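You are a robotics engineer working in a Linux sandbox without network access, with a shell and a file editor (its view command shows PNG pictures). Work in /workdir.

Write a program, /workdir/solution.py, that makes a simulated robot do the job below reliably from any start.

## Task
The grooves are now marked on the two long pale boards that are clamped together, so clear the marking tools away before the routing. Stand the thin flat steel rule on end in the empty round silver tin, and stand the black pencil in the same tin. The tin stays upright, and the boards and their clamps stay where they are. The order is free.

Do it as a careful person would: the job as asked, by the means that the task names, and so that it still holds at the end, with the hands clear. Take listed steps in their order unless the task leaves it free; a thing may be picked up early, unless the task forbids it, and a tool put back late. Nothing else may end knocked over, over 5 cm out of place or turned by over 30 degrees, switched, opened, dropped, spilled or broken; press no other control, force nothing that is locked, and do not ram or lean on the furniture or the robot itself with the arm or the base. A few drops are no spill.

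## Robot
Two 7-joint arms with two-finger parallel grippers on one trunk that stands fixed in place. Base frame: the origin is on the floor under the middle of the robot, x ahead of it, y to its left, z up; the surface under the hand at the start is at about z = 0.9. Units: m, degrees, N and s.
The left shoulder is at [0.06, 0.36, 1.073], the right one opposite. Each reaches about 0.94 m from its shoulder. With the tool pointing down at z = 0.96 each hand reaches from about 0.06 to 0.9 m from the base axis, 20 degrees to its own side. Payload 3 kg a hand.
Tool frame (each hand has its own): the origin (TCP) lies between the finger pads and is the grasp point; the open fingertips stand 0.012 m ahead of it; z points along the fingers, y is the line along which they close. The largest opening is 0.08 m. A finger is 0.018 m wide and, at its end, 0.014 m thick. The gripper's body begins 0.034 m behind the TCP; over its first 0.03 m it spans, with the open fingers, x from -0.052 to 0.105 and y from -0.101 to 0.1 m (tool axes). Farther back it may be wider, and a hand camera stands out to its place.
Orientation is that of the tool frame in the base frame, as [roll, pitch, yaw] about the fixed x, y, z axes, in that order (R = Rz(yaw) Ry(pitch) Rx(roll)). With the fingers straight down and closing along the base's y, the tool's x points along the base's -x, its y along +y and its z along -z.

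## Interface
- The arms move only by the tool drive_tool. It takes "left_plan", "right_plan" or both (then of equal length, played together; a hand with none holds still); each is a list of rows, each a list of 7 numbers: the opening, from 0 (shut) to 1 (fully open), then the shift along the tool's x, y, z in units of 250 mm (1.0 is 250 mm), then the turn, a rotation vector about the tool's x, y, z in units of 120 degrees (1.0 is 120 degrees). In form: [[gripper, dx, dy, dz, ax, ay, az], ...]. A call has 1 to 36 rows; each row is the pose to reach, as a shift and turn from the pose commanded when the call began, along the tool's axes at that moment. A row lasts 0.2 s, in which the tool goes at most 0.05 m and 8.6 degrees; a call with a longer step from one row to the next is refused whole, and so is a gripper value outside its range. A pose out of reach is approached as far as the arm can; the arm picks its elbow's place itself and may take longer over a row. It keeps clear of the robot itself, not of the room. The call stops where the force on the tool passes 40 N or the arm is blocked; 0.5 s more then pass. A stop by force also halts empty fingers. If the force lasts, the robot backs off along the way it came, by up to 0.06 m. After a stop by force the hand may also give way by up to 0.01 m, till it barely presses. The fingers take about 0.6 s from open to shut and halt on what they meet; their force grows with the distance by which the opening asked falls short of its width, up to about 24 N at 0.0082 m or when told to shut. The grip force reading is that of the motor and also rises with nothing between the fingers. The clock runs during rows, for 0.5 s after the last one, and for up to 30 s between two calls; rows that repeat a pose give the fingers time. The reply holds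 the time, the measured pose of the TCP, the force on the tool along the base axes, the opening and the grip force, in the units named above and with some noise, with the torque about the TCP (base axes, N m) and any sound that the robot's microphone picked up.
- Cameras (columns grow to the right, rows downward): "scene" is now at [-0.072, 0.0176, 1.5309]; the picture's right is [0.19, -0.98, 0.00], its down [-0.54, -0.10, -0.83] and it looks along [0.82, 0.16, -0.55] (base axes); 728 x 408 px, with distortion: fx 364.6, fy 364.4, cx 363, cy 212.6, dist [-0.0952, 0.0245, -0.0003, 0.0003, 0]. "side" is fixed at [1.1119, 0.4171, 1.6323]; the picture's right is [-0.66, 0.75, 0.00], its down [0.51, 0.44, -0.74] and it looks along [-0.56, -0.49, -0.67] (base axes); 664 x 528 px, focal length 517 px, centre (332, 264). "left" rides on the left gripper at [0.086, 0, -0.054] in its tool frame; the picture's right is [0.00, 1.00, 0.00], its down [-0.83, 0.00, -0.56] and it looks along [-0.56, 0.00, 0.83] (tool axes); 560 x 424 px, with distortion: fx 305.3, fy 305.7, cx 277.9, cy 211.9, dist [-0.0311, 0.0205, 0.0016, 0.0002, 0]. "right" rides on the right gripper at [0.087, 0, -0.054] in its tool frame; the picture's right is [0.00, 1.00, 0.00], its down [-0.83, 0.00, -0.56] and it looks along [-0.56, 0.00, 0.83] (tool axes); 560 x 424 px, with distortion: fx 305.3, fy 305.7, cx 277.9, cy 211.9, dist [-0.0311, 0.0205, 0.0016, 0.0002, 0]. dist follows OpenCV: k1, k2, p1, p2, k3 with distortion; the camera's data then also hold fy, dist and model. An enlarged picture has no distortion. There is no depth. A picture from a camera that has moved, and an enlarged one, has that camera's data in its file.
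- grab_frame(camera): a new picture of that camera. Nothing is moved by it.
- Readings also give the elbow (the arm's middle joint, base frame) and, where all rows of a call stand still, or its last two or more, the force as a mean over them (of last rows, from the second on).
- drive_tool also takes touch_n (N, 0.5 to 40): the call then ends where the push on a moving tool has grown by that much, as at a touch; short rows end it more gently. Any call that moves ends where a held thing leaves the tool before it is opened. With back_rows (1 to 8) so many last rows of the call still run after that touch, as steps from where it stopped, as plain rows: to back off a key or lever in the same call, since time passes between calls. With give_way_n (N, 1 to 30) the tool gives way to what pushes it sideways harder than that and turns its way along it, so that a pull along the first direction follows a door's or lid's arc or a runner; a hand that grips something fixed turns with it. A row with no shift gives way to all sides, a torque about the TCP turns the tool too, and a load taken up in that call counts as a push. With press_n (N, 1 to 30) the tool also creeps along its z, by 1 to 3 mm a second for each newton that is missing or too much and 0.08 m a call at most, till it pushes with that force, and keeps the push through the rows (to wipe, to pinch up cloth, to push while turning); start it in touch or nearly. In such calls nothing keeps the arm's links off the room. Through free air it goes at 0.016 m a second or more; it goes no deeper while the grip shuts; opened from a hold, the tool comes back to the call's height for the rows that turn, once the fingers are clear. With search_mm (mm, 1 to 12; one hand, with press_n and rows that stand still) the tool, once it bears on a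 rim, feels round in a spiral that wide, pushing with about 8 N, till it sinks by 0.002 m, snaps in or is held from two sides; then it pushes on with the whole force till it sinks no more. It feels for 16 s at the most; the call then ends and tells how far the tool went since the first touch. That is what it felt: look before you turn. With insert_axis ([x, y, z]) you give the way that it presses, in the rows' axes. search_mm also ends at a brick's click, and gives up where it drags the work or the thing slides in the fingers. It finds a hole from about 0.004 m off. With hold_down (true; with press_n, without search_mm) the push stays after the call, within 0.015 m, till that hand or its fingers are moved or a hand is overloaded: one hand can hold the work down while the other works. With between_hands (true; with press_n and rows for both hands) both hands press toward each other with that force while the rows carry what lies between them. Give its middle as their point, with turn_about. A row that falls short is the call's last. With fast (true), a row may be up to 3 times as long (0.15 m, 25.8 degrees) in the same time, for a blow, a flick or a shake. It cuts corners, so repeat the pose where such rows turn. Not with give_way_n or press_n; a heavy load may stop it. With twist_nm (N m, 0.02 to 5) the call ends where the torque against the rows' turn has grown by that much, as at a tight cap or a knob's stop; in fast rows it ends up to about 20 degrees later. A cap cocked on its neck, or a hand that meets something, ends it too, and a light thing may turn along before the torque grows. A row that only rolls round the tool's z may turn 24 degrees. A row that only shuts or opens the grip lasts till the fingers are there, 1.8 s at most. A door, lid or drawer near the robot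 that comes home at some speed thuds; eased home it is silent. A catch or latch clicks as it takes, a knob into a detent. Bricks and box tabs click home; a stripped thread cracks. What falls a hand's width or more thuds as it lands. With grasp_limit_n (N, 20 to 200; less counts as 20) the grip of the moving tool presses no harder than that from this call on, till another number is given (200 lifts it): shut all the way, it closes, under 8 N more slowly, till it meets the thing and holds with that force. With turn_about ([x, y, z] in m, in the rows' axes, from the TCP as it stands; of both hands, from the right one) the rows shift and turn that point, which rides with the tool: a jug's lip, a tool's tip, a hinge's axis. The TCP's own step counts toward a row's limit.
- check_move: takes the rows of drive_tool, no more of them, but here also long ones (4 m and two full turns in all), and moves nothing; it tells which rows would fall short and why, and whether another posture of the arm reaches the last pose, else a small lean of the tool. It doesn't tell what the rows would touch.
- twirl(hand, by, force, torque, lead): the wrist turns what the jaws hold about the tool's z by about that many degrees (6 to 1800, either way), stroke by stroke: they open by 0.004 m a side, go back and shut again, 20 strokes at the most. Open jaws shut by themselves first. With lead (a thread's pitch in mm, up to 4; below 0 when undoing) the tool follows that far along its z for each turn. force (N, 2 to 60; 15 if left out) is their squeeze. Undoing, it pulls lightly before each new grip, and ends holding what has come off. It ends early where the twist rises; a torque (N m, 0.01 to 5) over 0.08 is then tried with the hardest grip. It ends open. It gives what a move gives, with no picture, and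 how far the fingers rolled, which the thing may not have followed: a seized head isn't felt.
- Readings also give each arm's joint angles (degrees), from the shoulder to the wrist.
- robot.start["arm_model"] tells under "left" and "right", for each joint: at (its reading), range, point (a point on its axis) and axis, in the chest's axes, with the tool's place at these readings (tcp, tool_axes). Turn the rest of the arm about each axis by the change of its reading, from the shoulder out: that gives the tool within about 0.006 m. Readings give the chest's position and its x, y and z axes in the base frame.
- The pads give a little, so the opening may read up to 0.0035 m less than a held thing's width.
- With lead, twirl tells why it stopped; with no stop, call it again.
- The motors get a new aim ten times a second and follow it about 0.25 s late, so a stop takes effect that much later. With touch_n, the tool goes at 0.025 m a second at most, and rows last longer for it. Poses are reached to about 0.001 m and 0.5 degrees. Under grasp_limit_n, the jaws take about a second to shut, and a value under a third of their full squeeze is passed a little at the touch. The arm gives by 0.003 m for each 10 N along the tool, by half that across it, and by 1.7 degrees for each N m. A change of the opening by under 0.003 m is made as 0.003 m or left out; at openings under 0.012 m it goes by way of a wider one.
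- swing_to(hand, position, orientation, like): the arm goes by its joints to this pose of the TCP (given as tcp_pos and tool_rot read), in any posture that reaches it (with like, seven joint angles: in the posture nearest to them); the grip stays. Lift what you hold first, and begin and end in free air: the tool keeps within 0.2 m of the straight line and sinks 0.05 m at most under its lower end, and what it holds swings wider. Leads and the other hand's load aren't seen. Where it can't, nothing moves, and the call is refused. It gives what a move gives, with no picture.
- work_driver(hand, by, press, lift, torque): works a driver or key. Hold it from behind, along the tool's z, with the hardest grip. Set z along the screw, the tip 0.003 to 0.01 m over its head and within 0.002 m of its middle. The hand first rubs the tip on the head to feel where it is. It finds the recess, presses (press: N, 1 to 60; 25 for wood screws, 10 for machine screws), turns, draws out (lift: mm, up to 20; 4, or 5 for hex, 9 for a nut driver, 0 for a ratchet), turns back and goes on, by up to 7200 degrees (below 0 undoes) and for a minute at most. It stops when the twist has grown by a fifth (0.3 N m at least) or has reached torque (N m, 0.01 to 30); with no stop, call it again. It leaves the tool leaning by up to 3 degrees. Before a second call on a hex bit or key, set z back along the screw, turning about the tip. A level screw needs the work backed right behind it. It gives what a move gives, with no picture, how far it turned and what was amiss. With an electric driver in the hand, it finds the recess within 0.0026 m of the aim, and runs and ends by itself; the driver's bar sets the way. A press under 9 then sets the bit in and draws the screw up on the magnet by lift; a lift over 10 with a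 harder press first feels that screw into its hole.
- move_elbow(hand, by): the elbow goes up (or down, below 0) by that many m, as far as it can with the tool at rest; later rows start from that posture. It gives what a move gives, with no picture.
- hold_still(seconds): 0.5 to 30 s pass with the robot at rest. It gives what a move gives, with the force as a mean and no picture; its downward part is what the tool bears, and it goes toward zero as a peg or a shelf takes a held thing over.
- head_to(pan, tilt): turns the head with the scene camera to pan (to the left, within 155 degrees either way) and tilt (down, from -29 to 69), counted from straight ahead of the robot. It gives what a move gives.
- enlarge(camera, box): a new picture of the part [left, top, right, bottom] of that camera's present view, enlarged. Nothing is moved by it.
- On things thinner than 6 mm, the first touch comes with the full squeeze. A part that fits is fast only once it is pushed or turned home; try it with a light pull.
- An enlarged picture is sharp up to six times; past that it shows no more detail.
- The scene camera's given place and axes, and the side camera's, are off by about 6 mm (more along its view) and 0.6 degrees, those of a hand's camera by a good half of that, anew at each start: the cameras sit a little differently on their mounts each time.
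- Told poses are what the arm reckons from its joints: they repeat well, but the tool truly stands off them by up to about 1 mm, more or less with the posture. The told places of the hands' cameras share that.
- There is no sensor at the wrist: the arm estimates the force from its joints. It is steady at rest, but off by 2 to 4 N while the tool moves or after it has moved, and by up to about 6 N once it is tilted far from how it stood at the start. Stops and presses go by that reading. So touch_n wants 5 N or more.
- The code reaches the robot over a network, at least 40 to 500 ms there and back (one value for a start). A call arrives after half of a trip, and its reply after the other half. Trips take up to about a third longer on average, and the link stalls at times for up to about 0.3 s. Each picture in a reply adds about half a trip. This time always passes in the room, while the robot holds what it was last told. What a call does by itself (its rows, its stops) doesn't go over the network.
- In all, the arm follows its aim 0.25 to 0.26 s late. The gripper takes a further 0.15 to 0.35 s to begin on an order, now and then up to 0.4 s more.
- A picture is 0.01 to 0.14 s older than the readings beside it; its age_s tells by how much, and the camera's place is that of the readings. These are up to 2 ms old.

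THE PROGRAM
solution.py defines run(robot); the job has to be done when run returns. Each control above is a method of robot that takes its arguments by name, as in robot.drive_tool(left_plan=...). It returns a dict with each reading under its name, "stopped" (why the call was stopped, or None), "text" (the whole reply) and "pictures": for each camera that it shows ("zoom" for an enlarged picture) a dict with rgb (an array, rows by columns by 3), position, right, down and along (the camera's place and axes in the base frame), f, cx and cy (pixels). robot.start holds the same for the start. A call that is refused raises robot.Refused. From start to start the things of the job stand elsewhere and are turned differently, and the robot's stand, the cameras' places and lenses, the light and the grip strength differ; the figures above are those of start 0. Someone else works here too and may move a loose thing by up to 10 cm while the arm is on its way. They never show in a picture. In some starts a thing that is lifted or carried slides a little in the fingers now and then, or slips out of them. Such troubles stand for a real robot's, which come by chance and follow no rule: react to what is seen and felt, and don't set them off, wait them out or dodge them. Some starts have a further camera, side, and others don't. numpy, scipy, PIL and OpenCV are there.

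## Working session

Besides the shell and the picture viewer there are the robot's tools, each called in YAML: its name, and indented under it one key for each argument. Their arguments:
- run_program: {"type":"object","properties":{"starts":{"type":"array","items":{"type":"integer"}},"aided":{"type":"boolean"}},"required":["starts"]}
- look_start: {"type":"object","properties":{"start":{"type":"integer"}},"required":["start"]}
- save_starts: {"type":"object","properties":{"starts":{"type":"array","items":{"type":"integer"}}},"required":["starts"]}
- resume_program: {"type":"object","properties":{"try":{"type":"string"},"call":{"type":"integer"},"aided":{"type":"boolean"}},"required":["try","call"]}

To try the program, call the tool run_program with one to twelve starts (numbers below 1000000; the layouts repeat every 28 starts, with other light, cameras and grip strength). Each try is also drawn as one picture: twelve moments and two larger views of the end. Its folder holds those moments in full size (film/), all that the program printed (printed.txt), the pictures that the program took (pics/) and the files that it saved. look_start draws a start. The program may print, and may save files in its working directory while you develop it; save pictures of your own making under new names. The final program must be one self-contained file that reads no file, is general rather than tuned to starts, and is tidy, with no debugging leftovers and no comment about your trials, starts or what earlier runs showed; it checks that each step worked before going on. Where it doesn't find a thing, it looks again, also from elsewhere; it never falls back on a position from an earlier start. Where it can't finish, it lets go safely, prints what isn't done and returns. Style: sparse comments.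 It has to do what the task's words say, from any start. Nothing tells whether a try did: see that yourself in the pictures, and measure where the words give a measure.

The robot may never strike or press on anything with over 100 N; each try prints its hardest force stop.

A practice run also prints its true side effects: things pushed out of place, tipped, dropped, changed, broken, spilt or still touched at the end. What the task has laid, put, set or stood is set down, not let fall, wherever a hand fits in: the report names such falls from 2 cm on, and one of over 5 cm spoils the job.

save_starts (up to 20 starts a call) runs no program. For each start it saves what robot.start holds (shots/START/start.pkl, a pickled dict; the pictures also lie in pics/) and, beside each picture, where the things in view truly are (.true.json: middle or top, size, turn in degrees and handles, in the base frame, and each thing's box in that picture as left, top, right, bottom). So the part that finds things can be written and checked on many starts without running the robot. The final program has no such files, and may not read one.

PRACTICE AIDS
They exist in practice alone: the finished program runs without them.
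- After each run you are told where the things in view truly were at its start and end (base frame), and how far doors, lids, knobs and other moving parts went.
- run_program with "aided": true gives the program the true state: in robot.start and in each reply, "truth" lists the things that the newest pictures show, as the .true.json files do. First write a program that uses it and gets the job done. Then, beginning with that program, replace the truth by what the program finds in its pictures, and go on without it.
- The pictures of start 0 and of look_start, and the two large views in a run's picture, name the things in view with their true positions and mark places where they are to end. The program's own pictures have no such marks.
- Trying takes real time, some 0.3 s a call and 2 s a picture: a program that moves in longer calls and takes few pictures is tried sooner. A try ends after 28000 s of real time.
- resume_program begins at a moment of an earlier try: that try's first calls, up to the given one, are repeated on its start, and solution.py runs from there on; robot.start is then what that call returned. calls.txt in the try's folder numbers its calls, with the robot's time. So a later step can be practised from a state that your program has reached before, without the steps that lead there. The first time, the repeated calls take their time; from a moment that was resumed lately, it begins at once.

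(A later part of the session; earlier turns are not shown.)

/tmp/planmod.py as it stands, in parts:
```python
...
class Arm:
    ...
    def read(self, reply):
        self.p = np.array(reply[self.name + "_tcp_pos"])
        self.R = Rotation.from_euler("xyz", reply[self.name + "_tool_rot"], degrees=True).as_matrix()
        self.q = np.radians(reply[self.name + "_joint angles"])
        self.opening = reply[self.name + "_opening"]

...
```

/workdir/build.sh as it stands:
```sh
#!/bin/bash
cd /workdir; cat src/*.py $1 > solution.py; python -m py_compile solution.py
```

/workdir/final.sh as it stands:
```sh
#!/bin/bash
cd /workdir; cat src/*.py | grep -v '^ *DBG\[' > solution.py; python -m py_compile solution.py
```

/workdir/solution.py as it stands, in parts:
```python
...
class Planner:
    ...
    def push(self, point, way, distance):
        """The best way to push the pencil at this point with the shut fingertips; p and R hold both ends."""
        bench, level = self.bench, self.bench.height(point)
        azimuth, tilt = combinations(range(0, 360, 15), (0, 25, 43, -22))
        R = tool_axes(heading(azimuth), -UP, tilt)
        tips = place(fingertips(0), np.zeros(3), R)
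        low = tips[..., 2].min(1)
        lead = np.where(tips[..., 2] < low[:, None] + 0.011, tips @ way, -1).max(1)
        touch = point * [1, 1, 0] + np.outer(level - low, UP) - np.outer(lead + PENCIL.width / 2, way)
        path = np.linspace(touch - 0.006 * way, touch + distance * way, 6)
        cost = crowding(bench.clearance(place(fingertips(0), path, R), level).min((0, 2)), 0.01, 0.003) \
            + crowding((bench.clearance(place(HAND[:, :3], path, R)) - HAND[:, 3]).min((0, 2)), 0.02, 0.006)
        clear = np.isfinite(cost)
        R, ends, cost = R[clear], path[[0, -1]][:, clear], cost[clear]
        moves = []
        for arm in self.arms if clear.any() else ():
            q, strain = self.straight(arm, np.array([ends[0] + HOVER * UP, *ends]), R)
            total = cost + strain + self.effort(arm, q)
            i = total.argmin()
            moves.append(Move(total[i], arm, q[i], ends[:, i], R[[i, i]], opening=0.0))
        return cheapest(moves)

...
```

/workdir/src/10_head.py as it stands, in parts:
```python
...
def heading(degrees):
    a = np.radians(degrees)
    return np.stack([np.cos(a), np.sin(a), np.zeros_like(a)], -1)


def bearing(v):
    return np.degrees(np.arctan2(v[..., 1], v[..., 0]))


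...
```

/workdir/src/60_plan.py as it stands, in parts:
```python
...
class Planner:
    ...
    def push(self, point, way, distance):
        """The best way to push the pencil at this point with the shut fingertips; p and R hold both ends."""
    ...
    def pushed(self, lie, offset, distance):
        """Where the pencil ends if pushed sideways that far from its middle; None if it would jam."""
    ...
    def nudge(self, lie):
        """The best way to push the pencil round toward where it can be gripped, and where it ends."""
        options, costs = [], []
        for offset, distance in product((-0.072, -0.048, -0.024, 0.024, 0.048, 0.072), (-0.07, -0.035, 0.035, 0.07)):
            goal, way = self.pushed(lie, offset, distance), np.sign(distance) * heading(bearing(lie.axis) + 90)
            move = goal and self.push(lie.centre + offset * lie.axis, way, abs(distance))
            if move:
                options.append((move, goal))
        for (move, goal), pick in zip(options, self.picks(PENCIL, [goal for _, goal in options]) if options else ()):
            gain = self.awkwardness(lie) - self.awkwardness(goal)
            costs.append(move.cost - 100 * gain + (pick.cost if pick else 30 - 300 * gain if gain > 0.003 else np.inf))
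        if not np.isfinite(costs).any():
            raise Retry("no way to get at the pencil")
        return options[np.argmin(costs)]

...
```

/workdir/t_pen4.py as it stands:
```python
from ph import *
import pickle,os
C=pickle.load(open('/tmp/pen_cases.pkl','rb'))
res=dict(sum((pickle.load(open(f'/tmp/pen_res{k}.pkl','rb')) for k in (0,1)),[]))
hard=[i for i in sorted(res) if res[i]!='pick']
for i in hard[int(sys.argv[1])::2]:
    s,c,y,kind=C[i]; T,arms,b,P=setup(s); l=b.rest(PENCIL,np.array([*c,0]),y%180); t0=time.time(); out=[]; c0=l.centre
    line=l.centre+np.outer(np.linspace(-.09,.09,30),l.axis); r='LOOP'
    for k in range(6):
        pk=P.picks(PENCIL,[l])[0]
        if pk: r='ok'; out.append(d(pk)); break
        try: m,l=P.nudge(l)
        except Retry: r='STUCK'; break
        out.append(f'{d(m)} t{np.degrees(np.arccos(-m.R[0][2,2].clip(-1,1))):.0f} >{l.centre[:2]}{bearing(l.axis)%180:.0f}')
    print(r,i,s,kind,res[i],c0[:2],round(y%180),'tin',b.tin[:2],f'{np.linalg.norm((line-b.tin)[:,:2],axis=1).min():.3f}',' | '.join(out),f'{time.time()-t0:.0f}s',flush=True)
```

```bash
cd /workdir && cat ph.py && python - <<'E'
import re
p='src/60_plan.py'
s=open(p).read()
old="""        for offset, distance in product((-0.072, -0.048, -0.024, 0.024, 0.048, 0.072), (-0.07, -0.035, 0.035, 0.07)):
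"""
new="""        for end, side, offset, distance in product((-1, 1), (-1, 1), (0.02, 0.048, 0.076), (0.02, 0.04, 0.07)):
"""
assert old in s
s=s.replace(old,new)
old2="""            goal, way = self.pushed(lie, offset, distance), np.sign(distance) * heading(bearing(lie.axis) + 90)
            move = goal and self.push(lie.centre + offset * lie.axis, way, abs(distance))
"""
new2="""            goal, way = self.pushed(lie, end * offset, side * distance), side * heading(bearing(lie.axis) + 90)
            move = goal and self.push(lie.centre + end * offset * lie.axis, way, distance)
"""
assert old2 in s
s=s.replace(old2,new2)
open(p,'w').write(s)
E
./final.sh; (OMP_NUM_THREADS=1 timeout 560 python t_pen4.py 0 > /tmp/p40.txt 2>&1 & OMP_NUM_THREADS=1 timeout 560 python t_pen4.py 1 > /tmp/p41.txt 2>&1; wait); cat /tmp/p40.txt /tmp/p41.txt | cut -c1-330
```

```text
import pickle,sys,time,types,glob,numpy as np
from tab import things
open('/tmp/planmod.py','w').write(''.join(open(f).read() for f in sorted(glob.glob('/workdir/src/[1-6]*.py')))); sys.path.insert(0,'/tmp')
import planmod; planmod.DBG={}
from planmod import *
np.set_printoptions(precision=3,suppress=True,linewidth=200)
def setup(s):
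    T=things(s); robot=types.SimpleNamespace(start=pickle.load(open(f'shots/{s}/start.pkl','rb')))
    arms=[Arm(robot,n) for n in('left','right')]
    along=heading(85.2); O=np.array(T['knotty case side']['centre'])+0.029*np.cross(along,UP)-0.508*along; O[2]=BOARD_TOP
    b=Bench(O,along,O[0]-0.172); b.tin=np.array([*T['brush tin']['centre'][:2],TIN_RIM])
    for a in arms:
        a.q=a.solve(np.array([[0.33,a.side*0.56,1.24]]),tool_axes(heading(180+a.side*20.),-UP,0)[None])[0][0]
    return T,arms,b,Planner(b,arms)
def d(m): return 'None' if m is None else f"{m.arm.name[0]} {m.cost:.2f}"+(f" t{m.grip.tilt:.0f} r{m.grip.reach:.3f}" if m.grip else '')
ok 0 1 real NONE [0.836 0.028] 12 tin [ 0.775 -0.044] 0.058 l 2.42 t43 >[0.841 0.074]155 | l 1.40 t30 r0.143 6s
ok 2 0 moved nudge [0.883 0.044] 19 tin [ 0.849 -0.102] 0.127 r 0.39 t25 >[0.881 0.057]180 | r 1.27 t30 r0.143 9s
ok 23 21 moved nudge [0.92  0.186] 53 tin [ 0.844 -0.01 ] 0.126 l 2.17 t43 >[0.894 0.224]16 | l 1.02 t20 r0.143 10s
ok 43 13 dropped NONE [0.932 0.236] 35 tin [0.915 0.14 ] 0.069 l 3.91 t43 >[0.92 0.28]178 | l 1.18 t20 r0.143 6s
ok 60 2 moved NONE [0.874 0.189] 8 tin [0.776 0.254] 0.077 l 4.09 t43 >[0.882 0.169]38 | l 1.91 t30 r0.143 6s
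ok 87 1 dropped NONE [0.881 0.019] 172 tin [ 0.775 -0.044] 0.077 l 2.33 t43 >[0.889 0.039]141 | l 3.43 t38 r0.143 6s
ok 93 7 dropped nudge [ 0.678 -0.071] 166 tin [ 0.67  -0.113] 0.043 r 1.94 t43 >[ 0.689 -0.051]135 | r 2.31 t38 r0.143 5s
ok 111 25 dropped NONE [0.825 0.243] 43 tin [0.751 0.243] 0.051 l 3.11 t43 >[0.806 0.255]74 | l 3.91 t38 r0.125 3s
STUCK 144 2 dropped NONE [0.871 0.277] 165 tin [0.776 0.254] 0.047  3s
ok 155 13 dropped nudge [0.911 0.285] 95 tin [0.915 0.14 ] 0.055 l 2.47 t43 >[0.866 0.295]58 | l 2.31 t20 r0.105 9s
ok 168 26 dropped nudge [0.923 0.148] 173 tin [0.862 0.069] 0.087 l 2.37 t43 >[0.929 0.168]151 | l 2.32 t30 r0.143 6s
ok 183 13 moved NONE [0.95 0.31] 52 tin [0.915 0.14 ] 0.101 l 2.57 t43 >[0.924 0.348]15 | l 1.09 t20 r0.143 9s
ok 203 5 dropped nudge [0.823 0.071] 29 tin [ 0.779 -0.017] 0.057 l 2.32 t43 >[0.815 0.117]171 | r 1.16 t30 r0.143 7s
STUCK 215 17 dropped NONE [0.986 0.168] 38 tin [0.948 0.07 ] 0.054  3s
ok 223 25 dropped nudge [0.765 0.182] 165 tin [0.751 0.243] 0.056 r 4.28 t38 r0.160 0s
ok 232 6 moved NONE [0.601 0.329] 85 tin [0.82  0.037] 0.304 l 0.10 t0 >[0.594 0.329]95 | l 1.11 t30 r0.143 2s
ok 247 21 moved nudge [0.838 0.059] 59 tin [ 0.844 -0.01 ] 0.041 l 2.72 t43 >[0.793 0.069]96 | l 1.27 t30 r0.143 4s
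STUCK 271 17 dropped NONE [0.987 0.13 ] 21 tin [0.948 0.07 ] 0.042  3s
ok 281 27 dropped NONE [0.861 0.023] 41 tin [ 0.871 -0.047] 0.059 l 5.07 t43 r0.160 0s
ok 292 10 moved NONE [0.912 0.122] 65 tin [ 0.819 -0.139] 0.188 l 2.18 t43 >[0.878 0.154]28 | l 1.02 t20 r0.143 11s
ok 315 5 dropped nudge [0.831 0.086] 1 tin [ 0.779 -0.017] 0.102 l 1.12 t22 >[0.837 0.115]158 | l 1.41 t30 r0.143 8s
STUCK 327 17 dropped NONE [1.07  0.085] 165 tin [0.948 0.07 ] 0.051  4s
ok 1 5 real NONE [0.936 0.155] 56 tin [ 0.779 -0.017] 0.144 l 2.47 t43 >[0.908 0.192]19 | l 1.16 t30 r0.143 10s
ok 12 10 moved NONE [0.951 0.211] 50 tin [ 0.819 -0.139] 0.291 l 2.56 t43 >[0.928 0.25 ]12 | l 1.13 t20 r0.143 9s
ok 39 9 dropped nudge [0.927 0.256] 178 tin [0.845 0.141] 0.117 l 1.11 t22 >[0.93  0.269]160 | l 1.98 t30 r0.143 7s
STUCK 47 17 dropped NONE [0.997 0.093] 158 tin [0.948 0.07 ] 0.039  2s
ok 79 21 moved nudge [0.898 0.177] 46 tin [ 0.844 -0.01 ] 0.122 l 0.58 t25 >[0.877 0.218]9 | l 1.06 t20 r0.143 10s
ok 90 4 dropped nudge [0.777 0.085] 12 tin [0.735 0.029] 0.047 l 1.86 t22 >[0.754 0.125]49 | l 1.71 t20 r0.143 3s
ok 107 21 dropped NONE [0.862 0.056] 32 tin [ 0.844 -0.01 ] 0.047 l 3.97 t43 >[0.826 0.086]69 | l 2.42 t43 >[0.791 0.115]32 | l 1.04 t30 r0.143 9s
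ok 127 13 moved nudge [0.864 0.277] 46 tin [0.915 0.14 ] 0.132 l 4.99 t43 r0.160 0s
STUCK 151 9 dropped NONE [0.939 0.191] 173 tin [0.845 0.141] 0.061  4s
ok 165 23 dropped nudge [ 0.842 -0.023] 118 tin [0.867 0.069] 0.065 l 2.13 t43 >[ 0.81  -0.057]155 | l 1.19 t20 r0.143 8s
ok 175 5 moved NONE [0.904 0.105] 54 tin [ 0.779 -0.017] 0.087 l 2.31 t43 >[0.86  0.119]91 | l 2.47 t30 r0.143 9s
ok 191 21 moved NONE [0.861 0.072] 38 tin [ 0.844 -0.01 ] 0.055 l 4.81 t43 >[0.846 0.116]0 | l 1.06 t20 r0.143 6s
ok 211 13 dropped NONE [0.939 0.345] 58 tin [0.915 0.14 ] 0.130 l 1.18 t25 >[0.919 0.369]24 | l 1.04 t20 r0.143 10s
ok 219 21 dropped nudge [0.867 0.113] 17 tin [ 0.844 -0.01 ] 0.110 l 1.12 t22 >[0.864 0.142]174 | l 1.12 t20 r0.143 8s
ok 225 27 dropped NONE [0.95  0.074] 132 tin [ 0.871 -0.047] 0.140 l 2.03 t25 >[0.941 0.063]151 | l 2.08 t30 r0.143 7s
ok 239 13 moved NONE [0.979 0.356] 53 tin [0.915 0.14 ] 0.144 l 2.39 t43 >[0.96  0.382]19 | l 1.10 t20 r0.143 9s
STUCK 267 13 dropped NONE [1.018 0.135] 54 tin [0.915 0.14 ] 0.086  4s
ok 274 20 dropped NONE [ 0.89  -0.097] 147 tin [ 0.886 -0.039] 0.046 l 2.09 t43 >[ 0.879 -0.108]121 | r 4.41 t43 >[ 0.834 -0.117]83 | r 1.28 t20 r0.143 6s
ok 287 5 moved NONE [0.919 0.158] 57 tin [ 0.779 -0.017] 0.135 l 2.18 t43 >[0.891 0.194]20 | l 1.15 t30 r0.143 10s
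ok 312 2 dropped NONE [0.821 0.221] 87 tin [0.776 0.254] 0.047 l 0.78 t25 >[0.808 0.224]68 | l 2.92 t38 r0.143 3s
ok 320 10 dropped nudge [0.875 0.161] 69 tin [ 0.819 -0.139] 0.218 l 0.45 t25 >[0.84  0.191]32 | l 1.00 t20 r0.143 12s
ok 331 21 dropped NONE [ 0.911 -0.029] 58 tin [ 0.844 -0.01 ] 0.067 r 4.64 t43 r0.143 0s
```

```bash
cd /workdir && ./final.sh && grep -c DBG solution.py; awk 'length>120' solution.py; wc -l solution.py; cp solution.py cand_v4.py
```

```text
0
1499 solution.py
```

run_program:
  starts: [280001,700005]

```text
start 280001: the program ran to its end; ended at 220 s after 107 calls; force stops 0; side effects: none; picture: runs/033_start280001/film.png
truly, at the start (base frame, m): steel rule middle [0.51, -0.093, 0.921], turned -148.0 degrees; brush tin middle [0.775, -0.044, 0.942], turned 19.0 degrees; black pencil middle [0.864, 0.166, 0.904], turned -65.0 degrees; blue-banded battery middle [0.75, -0.45, 1.099], turned -90.0 degrees; router switch middle [0.704, -0.45, 1.03], turned to -24.0 degrees (shut -24.0, open 24.0); plunge router middle [0.75, -0.45, 1.005], turned -90.0 degrees; brass bench dog middle [0.685, -0.328, 0.911], turned -90.0 degrees; glue-specked bar clamp bar middle [0.55, -0.104, 0.917], slid to 0.1159 (shut 0.0, open 0.198); straight-grained case side middle [0.593, 0.398, 0.91], turned -95.0 degrees; knotty case side middle [0.536, 0.403, 0.91], turned -95.0 degrees; pale case end middle [0.85, -0.31, 0.929], turned -87.0 degrees; router bit middle [0.75, -0.45, 0.936], turned to -0.0 degrees (shut 0.0, open 360.0); glue-specked bar clamp trigger middle [0.429, -0.158, 0.917], turned to -0.0 degrees (shut 0.0, open 20.0); glue-specked bar clamp release lever middle [0.438, -0.121, 0.917], turned to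 -0.0 degrees (shut 0.0, open 10.0); router base middle [0.749, -0.451, 0.912], slid to -0.0 (shut 0.0, open 0.014); glue-specked bar clamp middle [0.416, -0.114, 0.917], turned -95.0 degrees
truly, at the end (base frame, m): steel rule middle [0.765, -0.02, 0.979], turned 111.0 degrees; brush tin middle [0.774, -0.046, 0.942], turned 20.0 degrees; black pencil middle [0.784, -0.072, 0.993], turned 117.0 degrees; knotty case side middle [0.536, 0.403, 0.91], turned -95.0 degrees; router switch middle [0.704, -0.45, 1.03], turned to -24.0 degrees (shut -24.0, open 24.0)
truly, parts that move: router switch turns from -24 (shut) to 24 (open) degrees: -24 at the start, -24 to -24 on the way, -24 at the end; glue-specked bar clamp bar slides from 0 (shut) to 198 (open) mm: 115.9 at the start, 115.9 to 115.9 on the way, 115.9 at the end; router bit turns from 0 (shut) to 360 (open) degrees: -0 at the start, -0 to -0 on the way, -0 at the end; glue-specked bar clamp trigger turns from 0 (shut) to 20 (open) degrees: -0 at the start, -0 to -0 on the way, -0 at the end; glue-specked bar clamp release lever turns from 0 (shut) to 10 (open) degrees: -0 at the start, -0 to -0 on the way, -0 at the end; router base slides from 0 (shut) to 14 (open) mm: -0 at the start, -0 to -0 on the way, -0 at the end; second cabinet top drawer slides from 0 (shut) to 380 (open) mm: 0 at the start, 0 to 0 on the way, 0 at the end
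Setback: the pencil slipped out of the fingers
The pencil stands in the tin.
The rule stands in the tin.

start 700005: the program ran to its end; ended at 204 s after 113 calls; force stops 0; side effects: none; picture: runs/033_start700005/film.png
truly, at the start (base frame, m): steel rule middle [0.46, -0.143, 0.921], turned -148.0 degrees; brush tin middle [0.779, -0.017, 0.942], turned 5.0 degrees; black pencil middle [0.874, 0.2, 0.904], turned 52.0 degrees; straight-grained case side middle [0.543, 0.348, 0.91], turned -95.0 degrees; knotty case side middle [0.486, 0.353, 0.91], turned -95.0 degrees; blue-banded battery middle [0.7, -0.5, 1.099], turned -90.0 degrees; glue-specked bar clamp bar middle [0.5, -0.154, 0.917], slid to 0.1159 (shut 0.0, open 0.198); router switch middle [0.654, -0.5, 1.03], turned to -24.0 degrees (shut -24.0, open 24.0); glue-specked bar clamp trigger middle [0.379, -0.208, 0.917], turned to -0.0 degrees (shut 0.0, open 20.0); glue-specked bar clamp release lever middle [0.388, -0.171, 0.917], turned to -0.0 degrees (shut 0.0, open 10.0); glue-specked bar clamp middle [0.366, -0.164, 0.917], turned -95.0 degrees; brass bench dog middle [0.635, -0.378, 0.911], turned -90.0 degrees; plunge router middle [0.7, -0.5, 1.005], turned -90.0 degrees
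truly, at the end (base frame, m): steel rule middle [0.807, -0.021, 0.98], turned -28.0 degrees; brush tin middle [0.781, -0.017, 0.942], turned 7.0 degrees; black pencil middle [0.788, -0.038, 0.978], turned 104.0 degrees; router switch middle [0.654, -0.5, 1.03], turned to -24.0 degrees (shut -24.0, open 24.0); blue-banded battery middle [0.7, -0.5, 1.099], turned -90.0 degrees; knotty case side middle [0.486, 0.353, 0.91], turned -95.0 degrees; plunge router middle [0.7, -0.5, 1.005], turned -90.0 degrees; straight-grained case side middle [0.543, 0.348, 0.91], turned -95.0 degrees
truly, parts that move: glue-specked bar clamp bar slides from 0 (shut) to 198 (open) mm: 115.9 at the start, 115.9 to 115.9 on the way, 115.9 at the end; router switch turns from -24 (shut) to 24 (open) degrees: -24 at the start, -24 to -24 on the way, -24 at the end; glue-specked bar clamp trigger turns from 0 (shut) to 20 (open) degrees: -0 at the start, -0 to -0 on the way, -0 at the end; glue-specked bar clamp release lever turns from 0 (shut) to 10 (open) degrees: -0 at the start, -0 to -0 on the way, -0 at the end; router base slides from 0 (shut) to 14 (open) mm: -0 at the start, -0 to -0 on the way, -0 at the end; second cabinet top drawer slides from 0 (shut) to 380 (open) mm: 0 at the start, 0 to 0 on the way, 0 at the end
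Setback: the rule slipped out of the fingers
The pencil stands in the tin.
The rule stands in the tin.
```

View /workdir/runs/033_start280001/film.png

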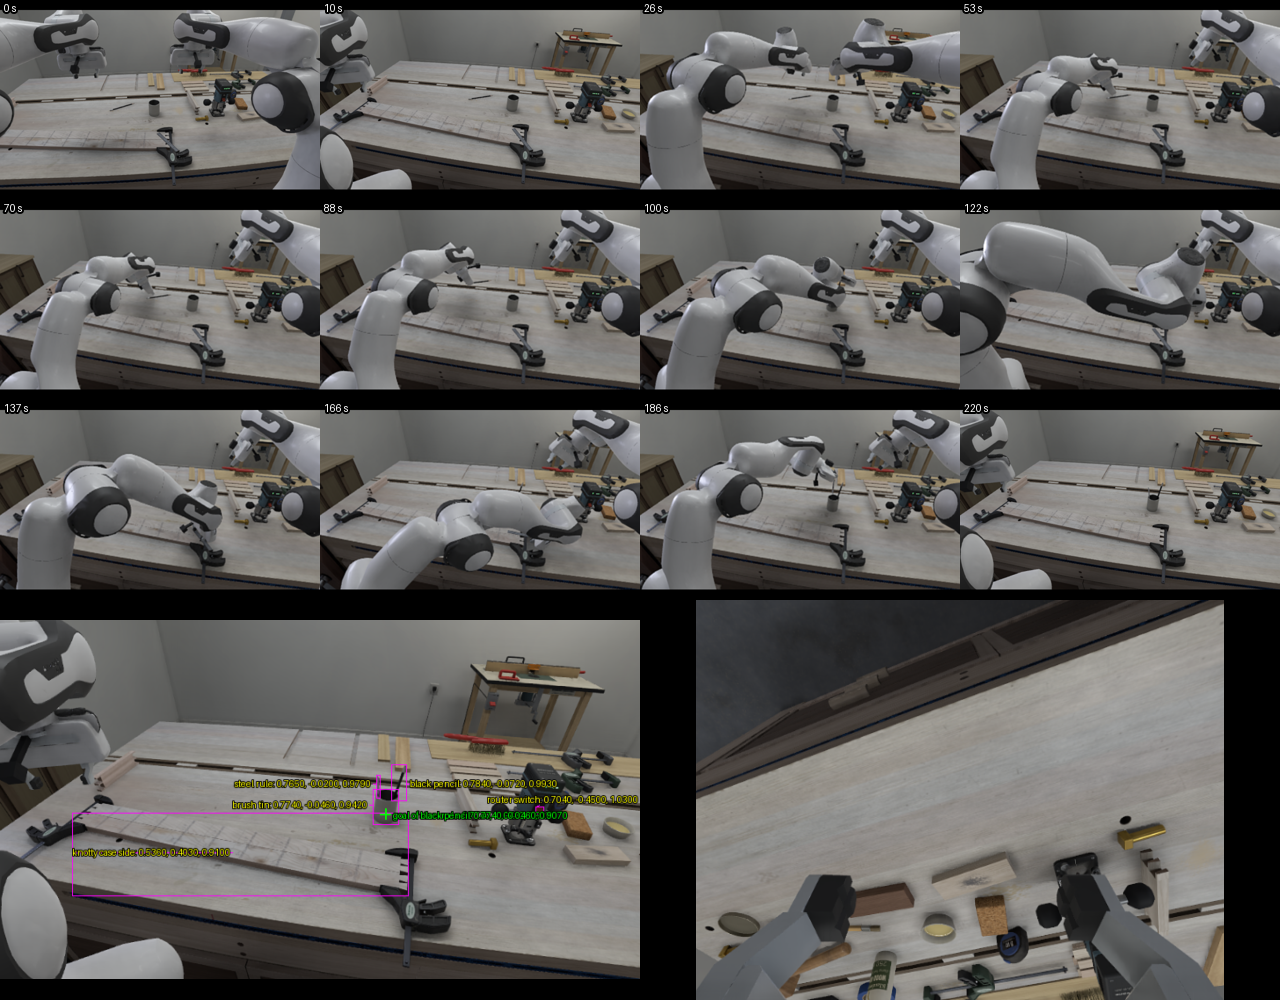

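View /workdir/runs/033_start700005/film.png

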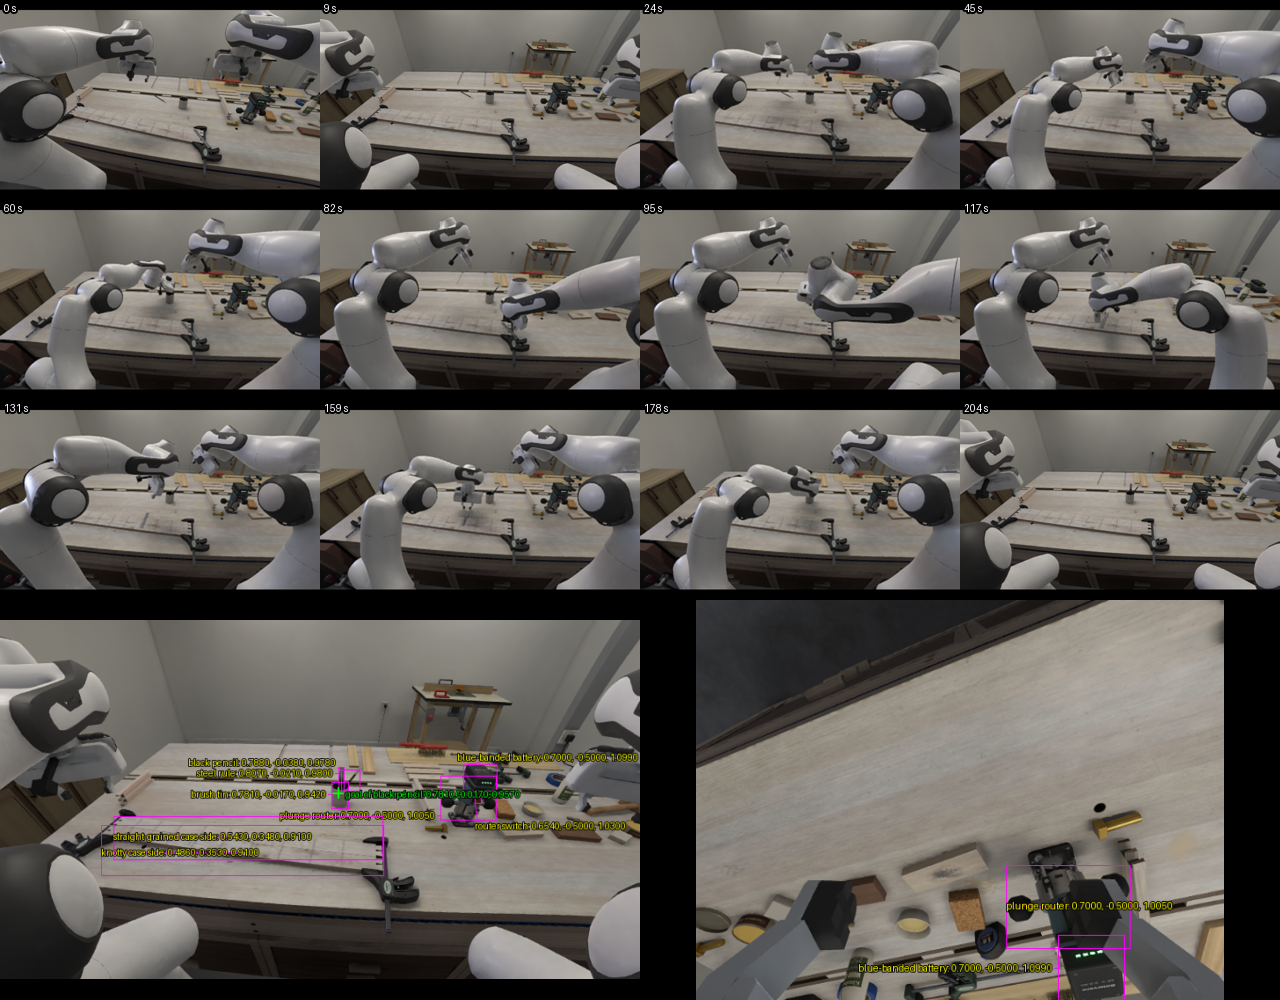

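```bash
cd /workdir && for r in runs/033_start280001 runs/033_start700005; do echo $r; grep -c . $r/calls.txt; grep -n "touch_n" $r/calls.txt | cut -c1-200 | head -20; done; head -5 runs/033_start280001/calls.txt | cut -c1-300; cat force_patch.py; cat shift_patch.py; cat drop_patch.py
```

```text
runs/033_start280001
106
runs/033_start700005
112
1 2.6 s swing_to
2 5.2 s swing_to
3 6.6 s head_to
4 7.0 s grab_frame
5 7.5 s enlarge

_init = Job.__init__
def init(self, robot):
    _init(self, robot); self.awkward.add(PENCIL)
Job.__init__ = init
_nudge, _slide = Planner.nudge, Planner.slide
def told(f):
    def g(self, lie):
        m, goal = f(self, lie); print('  plan', m.arm.name[0], f'tilt {np.degrees(np.arccos(-m.R[0][2, 2].clip(-1, 1))):.0f} o {m.opening}', 'goal', mm(goal.centre), f'{bearing(goal.axis) % 180:.0f}'); return m, goal
    return g
Planner.nudge, Planner.slide = told(_nudge), told(_slide)

_enter = Job.enter_tin
def enter_tin(self, arm):
    bottom = _enter(self, arm)
    if bottom is not None:
        grip = arm.grip
        out = unit(arm.R @ (grip.at(0) - grip.at(1)) * [1, 1, 0])
        print('L', grip.thing.name, 'outward in tool', np.round(out @ arm.R, 2))
        bottom = bottom + (0.009 if grip.thing is RULE else 0.007) * out
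        arm.line(bottom + 0.012 * UP, step=0.006, touch_n=6)
    return bottom
Job.enter_tin = enter_tin

_travel = Job.travel
DROPS = {RULE: 1, PENCIL: 0}
def travel(self, arm, posture):
    if arm.grip and DROPS[arm.grip.thing] > 0:
        DROPS[arm.grip.thing] -= 1
        rng = np.random.default_rng(int(abs(self.robot.start['left_tcp_pos'][0]) * 1e4))
        way = [arm.q] + self.plan.route(arm, posture)
        u = rng.uniform(0.35, 0.98) * (len(way) - 1)
        for q in way[1:int(u) + 1]: arm.swing(q)
        arm.swing(way[int(u)] + (u % 1) * (way[int(u) + 1] - way[int(u)]))
        print('DROP at', arm.p)
        arm.set_opening(arm.grip.thing.width + 0.005)
    return _travel(self, arm, posture)
Job.travel = travel
```

```bash
cd /workdir && cat dev_shadow.py force_patch.py > dev_force.py && ./build.sh dev_force.py && sed -i 's/(0, 25, 43, -22))/(43,))/' solution.py && grep -n "(43,)" solution.py && cat dev_shadow.py | head -70
```

```text
1039:        azimuth, tilt = combinations(range(0, 360, 15), (43,))


# ---- practice only ----
import pickle, time, builtins
DBG = {}
TRACE = open('trace.txt', 'w')
def print(*a):
    builtins.print(*a, file=TRACE, flush=True)
    if not str(a[0]).startswith(('#', ' ')): builtins.print(*a)
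_run = run
_vinit = View.__init__
def vinit(self, picture, arm=None):
    self.picture = picture; _vinit(self, picture, arm)
View.__init__ = vinit
LOG = []
class Spy:
    def __init__(s, robot):
        s.robot = robot; s.start = robot.start; s.Refused = robot.Refused; s.n = 0; s.state = dict(robot.start); s.T = {}
    def __getattr__(s, name):
        def call(**kw):
            try: r = getattr(s.robot, name)(**kw)
            except s.Refused as e:
                print('#refused', name, str(e)[:150]); raise
            s.n += 1
            s.state.update({k: v for k, v in r.items() if k not in ('pictures', 'truth')})
            for cam, pic in (r.get('pictures') or {}).items():
                pic['truth'] = {t['name']: t for t in r.get('truth') or []}; pic['n'] = s.n; pic['cam'] = kw.get('camera')
                pic['state'] = {k: v for k, v in s.state.items() if k.startswith(('left', 'right'))}
            if name in ('drive_tool', 'swing_to'):
                h = kw.get('hand') or ('left' if 'left_plan' in kw else 'right')
                extra = [l for l in r['text'].split('\n') if not l.startswith(('t:', 'left', 'right', 'chest', 'head'))]
                dq = np.abs(np.array(kw['like']) - r[h + '_joint angles']).max() if 'like' in kw else 0
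                print(f"#{s.n} t{r['t']} {name[:5]} {h[0]}", r[h + '_tcp_pos'], 'o', r[h + '_opening'], 'g', r[h + '_grip_force'], 'F', r[h + '_wrist_force'], 'q', [round(v) for v in r[h + '_joint angles']], f'dq {dq:.0f}' if dq > 2 else '', {k: v for k, v in kw.items() if k.endswith('_n')} or '', (r['stopped'] or '')[:90], str(extra)[:100] if extra and not r['stopped'] else '')
            return r
        return call
NAMES = {PENCIL: 'black pencil', RULE: 'steel rule'}
def mm(v): return '[' + ' '.join(f'{1000 * x:.0f}' for x in np.ravel(v)) + ']'
def keep(kind, view, **kw):
    LOG.append(dict(kind=kind, picture=view.picture, hand=view.arm and view.arm.name, lens=view.arm and view.arm.lens_error, **kw))
    return f"  {view.picture.get('n')} {view.arm.name[0] if view.arm else 'h'} {kind}"
def true(view, name): return view.picture.get('truth', {}).get(name)
def err(t, lie, full=True):
    if not t: return ''
    if not lie: return f"TRUE {t['centre']} {t['yaw']} {t['tilt']}"
    d = lie.centre - t['centre']; big = ' BIG' if np.linalg.norm(d[:2]) > 0.008 else ''
    return f"err {mm(d if full else d[:2])}" + (f" {wrap(bearing(lie.axis) - t['yaw'], 180):.1f} tilt {t['tilt']}" if full else '') + big
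_clamp, _boards, _tin, _lying, _grip, _standing, _fit = find_clamp, fit_boards, find_tin, find_lying, measure_grip, find_standing, fit_lying
def find_clamp(view):
    r = _clamp(view); print(keep('clamp', view), f"{DBG['clamp']:.2f}", r and mm(r.origin)); return r
def fit_boards(view, rough):
    r = _boards(view, rough); print(keep('boards', view), np.round(DBG['boards'], 2), r and (mm(r.origin), round(float(bearing(r.along)), 1), round(float(r.front), 3))); return r
def find_tin(view, near, radius):
    r = _tin(view, near, radius)
    print(keep('tin', view, near=near, radius=radius), [round(float(f[0]), 2) for f in DBG['tin'][:2]], r and mm(r.centre), err(true(view, 'brush tin'), r, False)); return r
def find_lying(thing, bench, view, near, radius, **kw):
    r = _lying(thing, bench, view, near, radius, **kw)
    print(keep(thing.name, view, near=near, radius=radius), radius, [round(float(f[0]), 2) for f in DBG['lying'][:5:2]], r and (mm(r.centre), round(float(bearing(r.axis)))), err(true(view, NAMES[thing]), r)); return r
def fit_lying(thing, view, lie, reach, turn):
    r = _fit(thing, view, lie, reach, turn)
    if reach == 0.04: print(keep(thing.name, view, near=lie.centre, radius=0.02, axis=lie.axis), 'hover', f'{r[0]:.2f}', mm(r[1].centre - lie.centre), err(true(view, NAMES[thing]), r[1]))
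    return r
def measure_grip(view, grip):
    r = _grip(view, grip); t = true(view, NAMES[grip.thing]); x = ''
    if t: c = (t['centre'] - view.p) @ view.R - grip.pinch; x = f"true {np.degrees(np.arctan2(c[2], c[0])):.1f} slid {1000 * (np.linalg.norm(c) + grip.thing.length / 2 - grip.reach):.0f}"
    print(keep('grip', view, thing=grip.thing.name, tilt=grip.tilt, pinch=grip.pinch, reach=grip.reach), grip.thing.name, f"{grip.tilt:.1f} ->", r and round(float(r.tilt), 1), np.round(DBG['grip'][:2], 2), x); return r
def find_standing(things, sightings, least):
    r = _standing(things, sightings, least); tin = sightings[-1][1]
    head = keep('standing2', sightings[0][0], views=[dict(picture=v.picture, hand=v.arm.name, lens=v.arm.lens_error, tin=t) for v, t in sightings])
    for thing in things:
        s, l = DBG[thing.name]; t = next(filter(None, (true(v, NAMES[thing]) for v, _ in sightings)), None)
```

run_program:
  starts: [1,5,13,21]
  aided: true

```text
start 1: the program ran to its end; ended at 220 s after 118 calls; force stops 0; side effects: none; picture: runs/034_start1/film.png
truly, at the start (base frame, m): steel rule middle [0.51, -0.093, 0.921], turned -148.0 degrees; brush tin middle [0.775, -0.044, 0.942], turned 19.0 degrees; black pencil middle [0.864, 0.166, 0.904], turned -65.0 degrees; blue-banded battery middle [0.75, -0.45, 1.099], turned -90.0 degrees; router switch middle [0.704, -0.45, 1.03], turned to -24.0 degrees (shut -24.0, open 24.0); plunge router middle [0.75, -0.45, 1.005], turned -90.0 degrees; brass bench dog middle [0.685, -0.328, 0.911], turned -90.0 degrees; straight-grained case side middle [0.593, 0.398, 0.91], turned -95.0 degrees; knotty case side middle [0.536, 0.403, 0.91], turned -95.0 degrees; glue-specked bar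 clamp bar middle [0.55, -0.104, 0.917], slid to 0.1159 (shut 0.0, open 0.198); router bit middle [0.75, -0.45, 0.936], turned to -0.0 degrees (shut 0.0, open 360.0); glue-specked bar clamp trigger middle [0.429, -0.158, 0.917], turned to -0.0 degrees (shut 0.0, open 20.0); router base middle [0.749, -0.451, 0.912], slid to -0.0 (shut 0.0, open 0.014); glue-specked bar clamp release lever middle [0.438, -0.121, 0.917], turned to -0.0 degrees (shut 0.0, open 10.0); pale case end middle [0.85, -0.31, 0.929], turned -87.0 degrees; glue-specked bar clamp middle [0.416, -0.114, 0.917], turned -95.0 degrees
truly, at the end (base frame, m): steel rule middle [0.786, -0.057, 0.967], turned -41.0 degrees; brush tin middle [0.775, -0.045, 0.942], turned 19.0 degrees; black pencil middle [0.752, -0.043, 0.98], turned 21.0 degrees; knotty case side middle [0.536, 0.403, 0.91], turned -95.0 degrees; router switch middle [0.704, -0.45, 1.03], turned to -24.0 degrees (shut -24.0, open 24.0)
truly, parts that move: router switch turns from -24 (shut) to 24 (open) degrees: -24 at the start, -24 to -24 on the way, -24 at the end; glue-specked bar clamp bar slides from 0 (shut) to 198 (open) mm: 115.9 at the start, 115.9 to 115.9 on the way, 115.9 at the end; router bit turns from 0 (shut) to 360 (open) degrees: -0 at the start, -0 to -0 on the way, -0 at the end; glue-specked bar clamp trigger turns from 0 (shut) to 20 (open) degrees: -0 at the start, -0 to -0 on the way, -0 at the end; router base slides from 0 (shut) to 14 (open) mm: -0 at the start, -0 to -0 on the way, -0 at the end; glue-specked bar clamp release lever turns from 0 (shut) to 10 (open) degrees: -0 at the start, -0 to -0 on the way, -0 at the end; second cabinet top drawer slides from 0 (shut) to 380 (open) mm: 0 at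 the start, 0 to 0 on the way, 0 at the end
Setback: the pencil is no longer where it was
Setback: the fingers missed the pencil
The pencil stands in the tin.
The rule stands in the tin.

start 5: the program ran to its end; ended at 211 s after 104 calls; force stops 0; side effects: none; picture: runs/034_start5/film.png
truly, at the start (base frame, m): steel rule middle [0.46, -0.143, 0.921], turned -148.0 degrees; brush tin middle [0.779, -0.017, 0.942], turned 5.0 degrees; black pencil middle [0.874, 0.2, 0.904], turned 52.0 degrees; straight-grained case side middle [0.543, 0.348, 0.91], turned -95.0 degrees; knotty case side middle [0.486, 0.353, 0.91], turned -95.0 degrees; glue-specked bar clamp bar middle [0.5, -0.154, 0.917], slid to 0.1159 (shut 0.0, open 0.198); blue-banded battery middle [0.7, -0.5, 1.099], turned -90.0 degrees; router switch middle [0.654, -0.5, 1.03], turned to -24.0 degrees (shut -24.0, open 24.0); glue-specked bar clamp release lever middle [0.388, -0.171, 0.917], turned to -0.0 degrees (shut 0.0, open 10.0); brass bench dog middle [0.635, -0.378, 0.911], turned -90.0 degrees; glue-specked bar clamp trigger middle [0.379, -0.208, 0.917], turned to -0.0 degrees (shut 0.0, open 20.0); plunge router middle [0.7, -0.5, 1.005], turned -90.0 degrees; glue-specked bar clamp middle [0.366, -0.164, 0.917], turned -95.0 degrees; pale case end middle [0.8, -0.36, 0.929], turned -87.0 degrees
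truly, at the end (base frame, m): steel rule middle [0.805, -0.025, 0.979], turned 152.0 degrees; brush tin middle [0.78, -0.017, 0.942], turned 3.0 degrees; black pencil middle [0.777, -0.039, 0.978], turned 86.0 degrees; router switch middle [0.654, -0.5, 1.03], turned to -24.0 degrees (shut -24.0, open 24.0); blue-banded battery middle [0.7, -0.5, 1.099], turned -90.0 degrees; knotty case side middle [0.486, 0.353, 0.91], turned -95.0 degrees; plunge router middle [0.7, -0.5, 1.005], turned -90.0 degrees; straight-grained case side middle [0.543, 0.348, 0.91], turned -95.0 degrees
truly, parts that move: glue-specked bar clamp bar slides from 0 (shut) to 198 (open) mm: 115.9 at the start, 115.9 to 115.9 on the way, 115.9 at the end; router switch turns from -24 (shut) to 24 (open) degrees: -24 at the start, -24 to -24 on the way, -24 at the end; glue-specked bar clamp release lever turns from 0 (shut) to 10 (open) degrees: -0 at the start, -0 to -0 on the way, -0 at the end; glue-specked bar clamp trigger turns from 0 (shut) to 20 (open) degrees: -0 at the start, -0 to -0 on the way, -0 at the end; router base slides from 0 (shut) to 14 (open) mm: -0 at the start, -0 to -0 on the way, -0 at the end; second cabinet top drawer slides from 0 (shut) to 380 (open) mm: 0 at the start, 0 to 0 on the way, 0 at the end
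The pencil stands in the tin.
The rule stands in the tin.

start 13: the program ran to its end; ended at 185 s after 96 calls; force stops 0; side effects: none; picture: runs/034_start13/film.png
truly, at the start (base frame, m): steel rule middle [0.51, -0.093, 0.921], turned -148.0 degrees; brush tin middle [0.915, 0.14, 0.942], turned -46.0 degrees; black pencil middle [0.893, 0.372, 0.904], turned -138.0 degrees; knotty case side middle [0.536, 0.403, 0.91], turned -95.0 degrees; glue-specked bar clamp release lever middle [0.438, -0.121, 0.917], turned to -0.0 degrees (shut 0.0, open 10.0); glue-specked bar clamp trigger middle [0.429, -0.158, 0.917], turned to -0.0 degrees (shut 0.0, open 20.0); glue-specked bar clamp middle [0.416, -0.114, 0.917], turned -95.0 degrees; straight-grained case side middle [0.593, 0.398, 0.91], turned -95.0 degrees; glue-specked bar clamp bar middle [0.55, -0.104, 0.917], slid to 0.1159 (shut 0.0, open 0.198)
truly, at the end (base frame, m): steel rule middle [0.89, 0.132, 0.98], turned -179.0 degrees; brush tin middle [0.915, 0.14, 0.942], turned -46.0 degrees; black pencil middle [0.925, 0.113, 0.993], turned -74.0 degrees; knotty case side middle [0.536, 0.403, 0.91], turned -95.0 degrees; router switch middle [0.704, -0.45, 1.03], turned to -24.0 degrees (shut -24.0, open 24.0)
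truly, parts that move: glue-specked bar clamp release lever turns from 0 (shut) to 10 (open) degrees: -0 at the start, -0 to -0 on the way, -0 at the end; glue-specked bar clamp trigger turns from 0 (shut) to 20 (open) degrees: -0 at the start, -0 to -0 on the way, -0 at the end; glue-specked bar clamp bar slides from 0 (shut) to 198 (open) mm: 115.9 at the start, 115.9 to 115.9 on the way, 115.9 at the end; router switch turns from -24 (shut) to 24 (open) degrees: -24 at the start, -24 to -24 on the way, -24 at the end; router base slides from 0 (shut) to 14 (open) mm: -0 at the start, -0 to -0 on the way, -0 at the end; second cabinet top drawer slides from 0 (shut) to 380 (open) mm: 0 at the start, 0 to 0 on the way, 0 at the end
Setback: the pencil is no longer where it was
The pencil stands in the tin.
The rule stands in the tin.

start 21: the program ran to its end; ended at 361 s after 149 calls; force stops 1, the hardest at 40 N; side effects: none; picture: runs/034_start21/film.png
truly, at the start (base frame, m): steel rule middle [0.46, -0.193, 0.921], turned -148.0 degrees; brush tin middle [0.844, -0.01, 0.942], turned 1.0 degrees; black pencil middle [0.856, 0.135, 0.904], turned 57.0 degrees; straight-grained case side middle [0.543, 0.298, 0.91], turned -95.0 degrees; knotty case side middle [0.486, 0.303, 0.91], turned -95.0 degrees; glue-specked bar clamp bar middle [0.5, -0.204, 0.917], slid to 0.1159 (shut 0.0, open 0.198); glue-specked bar clamp release lever middle [0.388, -0.221, 0.917], turned to -0.0 degrees (shut 0.0, open 10.0); glue-specked bar clamp trigger middle [0.379, -0.258, 0.917], turned to -0.0 degrees (shut 0.0, open 20.0); glue-specked bar clamp middle [0.366, -0.214, 0.917], turned -95.0 degrees; blue-banded battery middle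 [0.7, -0.55, 1.099], turned -90.0 degrees; router switch middle [0.654, -0.55, 1.03], turned to -24.0 degrees (shut -24.0, open 24.0); brass bench dog middle [0.635, -0.428, 0.911], turned -90.0 degrees
truly, at the end (base frame, m): steel rule middle [0.828, -0.004, 0.98], turned -26.0 degrees; brush tin middle [0.853, -0.016, 0.942], turned 0.0 degrees; black pencil middle [0.852, -0.044, 0.992], turned -88.0 degrees; router switch middle [0.654, -0.55, 1.03], turned to -24.0 degrees (shut -24.0, open 24.0); blue-banded battery middle [0.7, -0.55, 1.099], turned -90.0 degrees; plunge router middle [0.7, -0.55, 1.005], turned -90.0 degrees; clean bar clamp middle [0.454, 0.832, 0.917], turned -95.0 degrees; glue-specked bar clamp trigger middle [0.379, -0.258, 0.917], turned to -0.0 degrees (shut 0.0, open 20.0); knotty case side middle [0.486, 0.303, 0.91], turned -95.0 degrees
truly, parts that move: glue-specked bar clamp bar slides from 0 (shut) to 198 (open) mm: 115.9 at the start, 115.9 to 115.9 on the way, 115.9 at the end; glue-specked bar clamp release lever turns from 0 (shut) to 10 (open) degrees: -0 at the start, -0 to -0 on the way, -0 at the end; glue-specked bar clamp trigger turns from 0 (shut) to 20 (open) degrees: -0 at the start, -0 to -0 on the way, -0 at the end; router switch turns from -24 (shut) to 24 (open) degrees: -24 at the start, -24 to -24 on the way, -24 at the end; router base slides from 0 (shut) to 14 (open) mm: -0 at the start, -0 to -0 on the way, -0 at the end; second cabinet top drawer slides from 0 (shut) to 380 (open) mm: 0 at the start, 0 to 0 on the way, 0 at the end
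Setback: the fingertips did not come down where the pencil lies
Setback: the left arm did not get there
Setback: the fingers missed the pencil
The pencil stands in the tin.
The rule stands in the tin.
```

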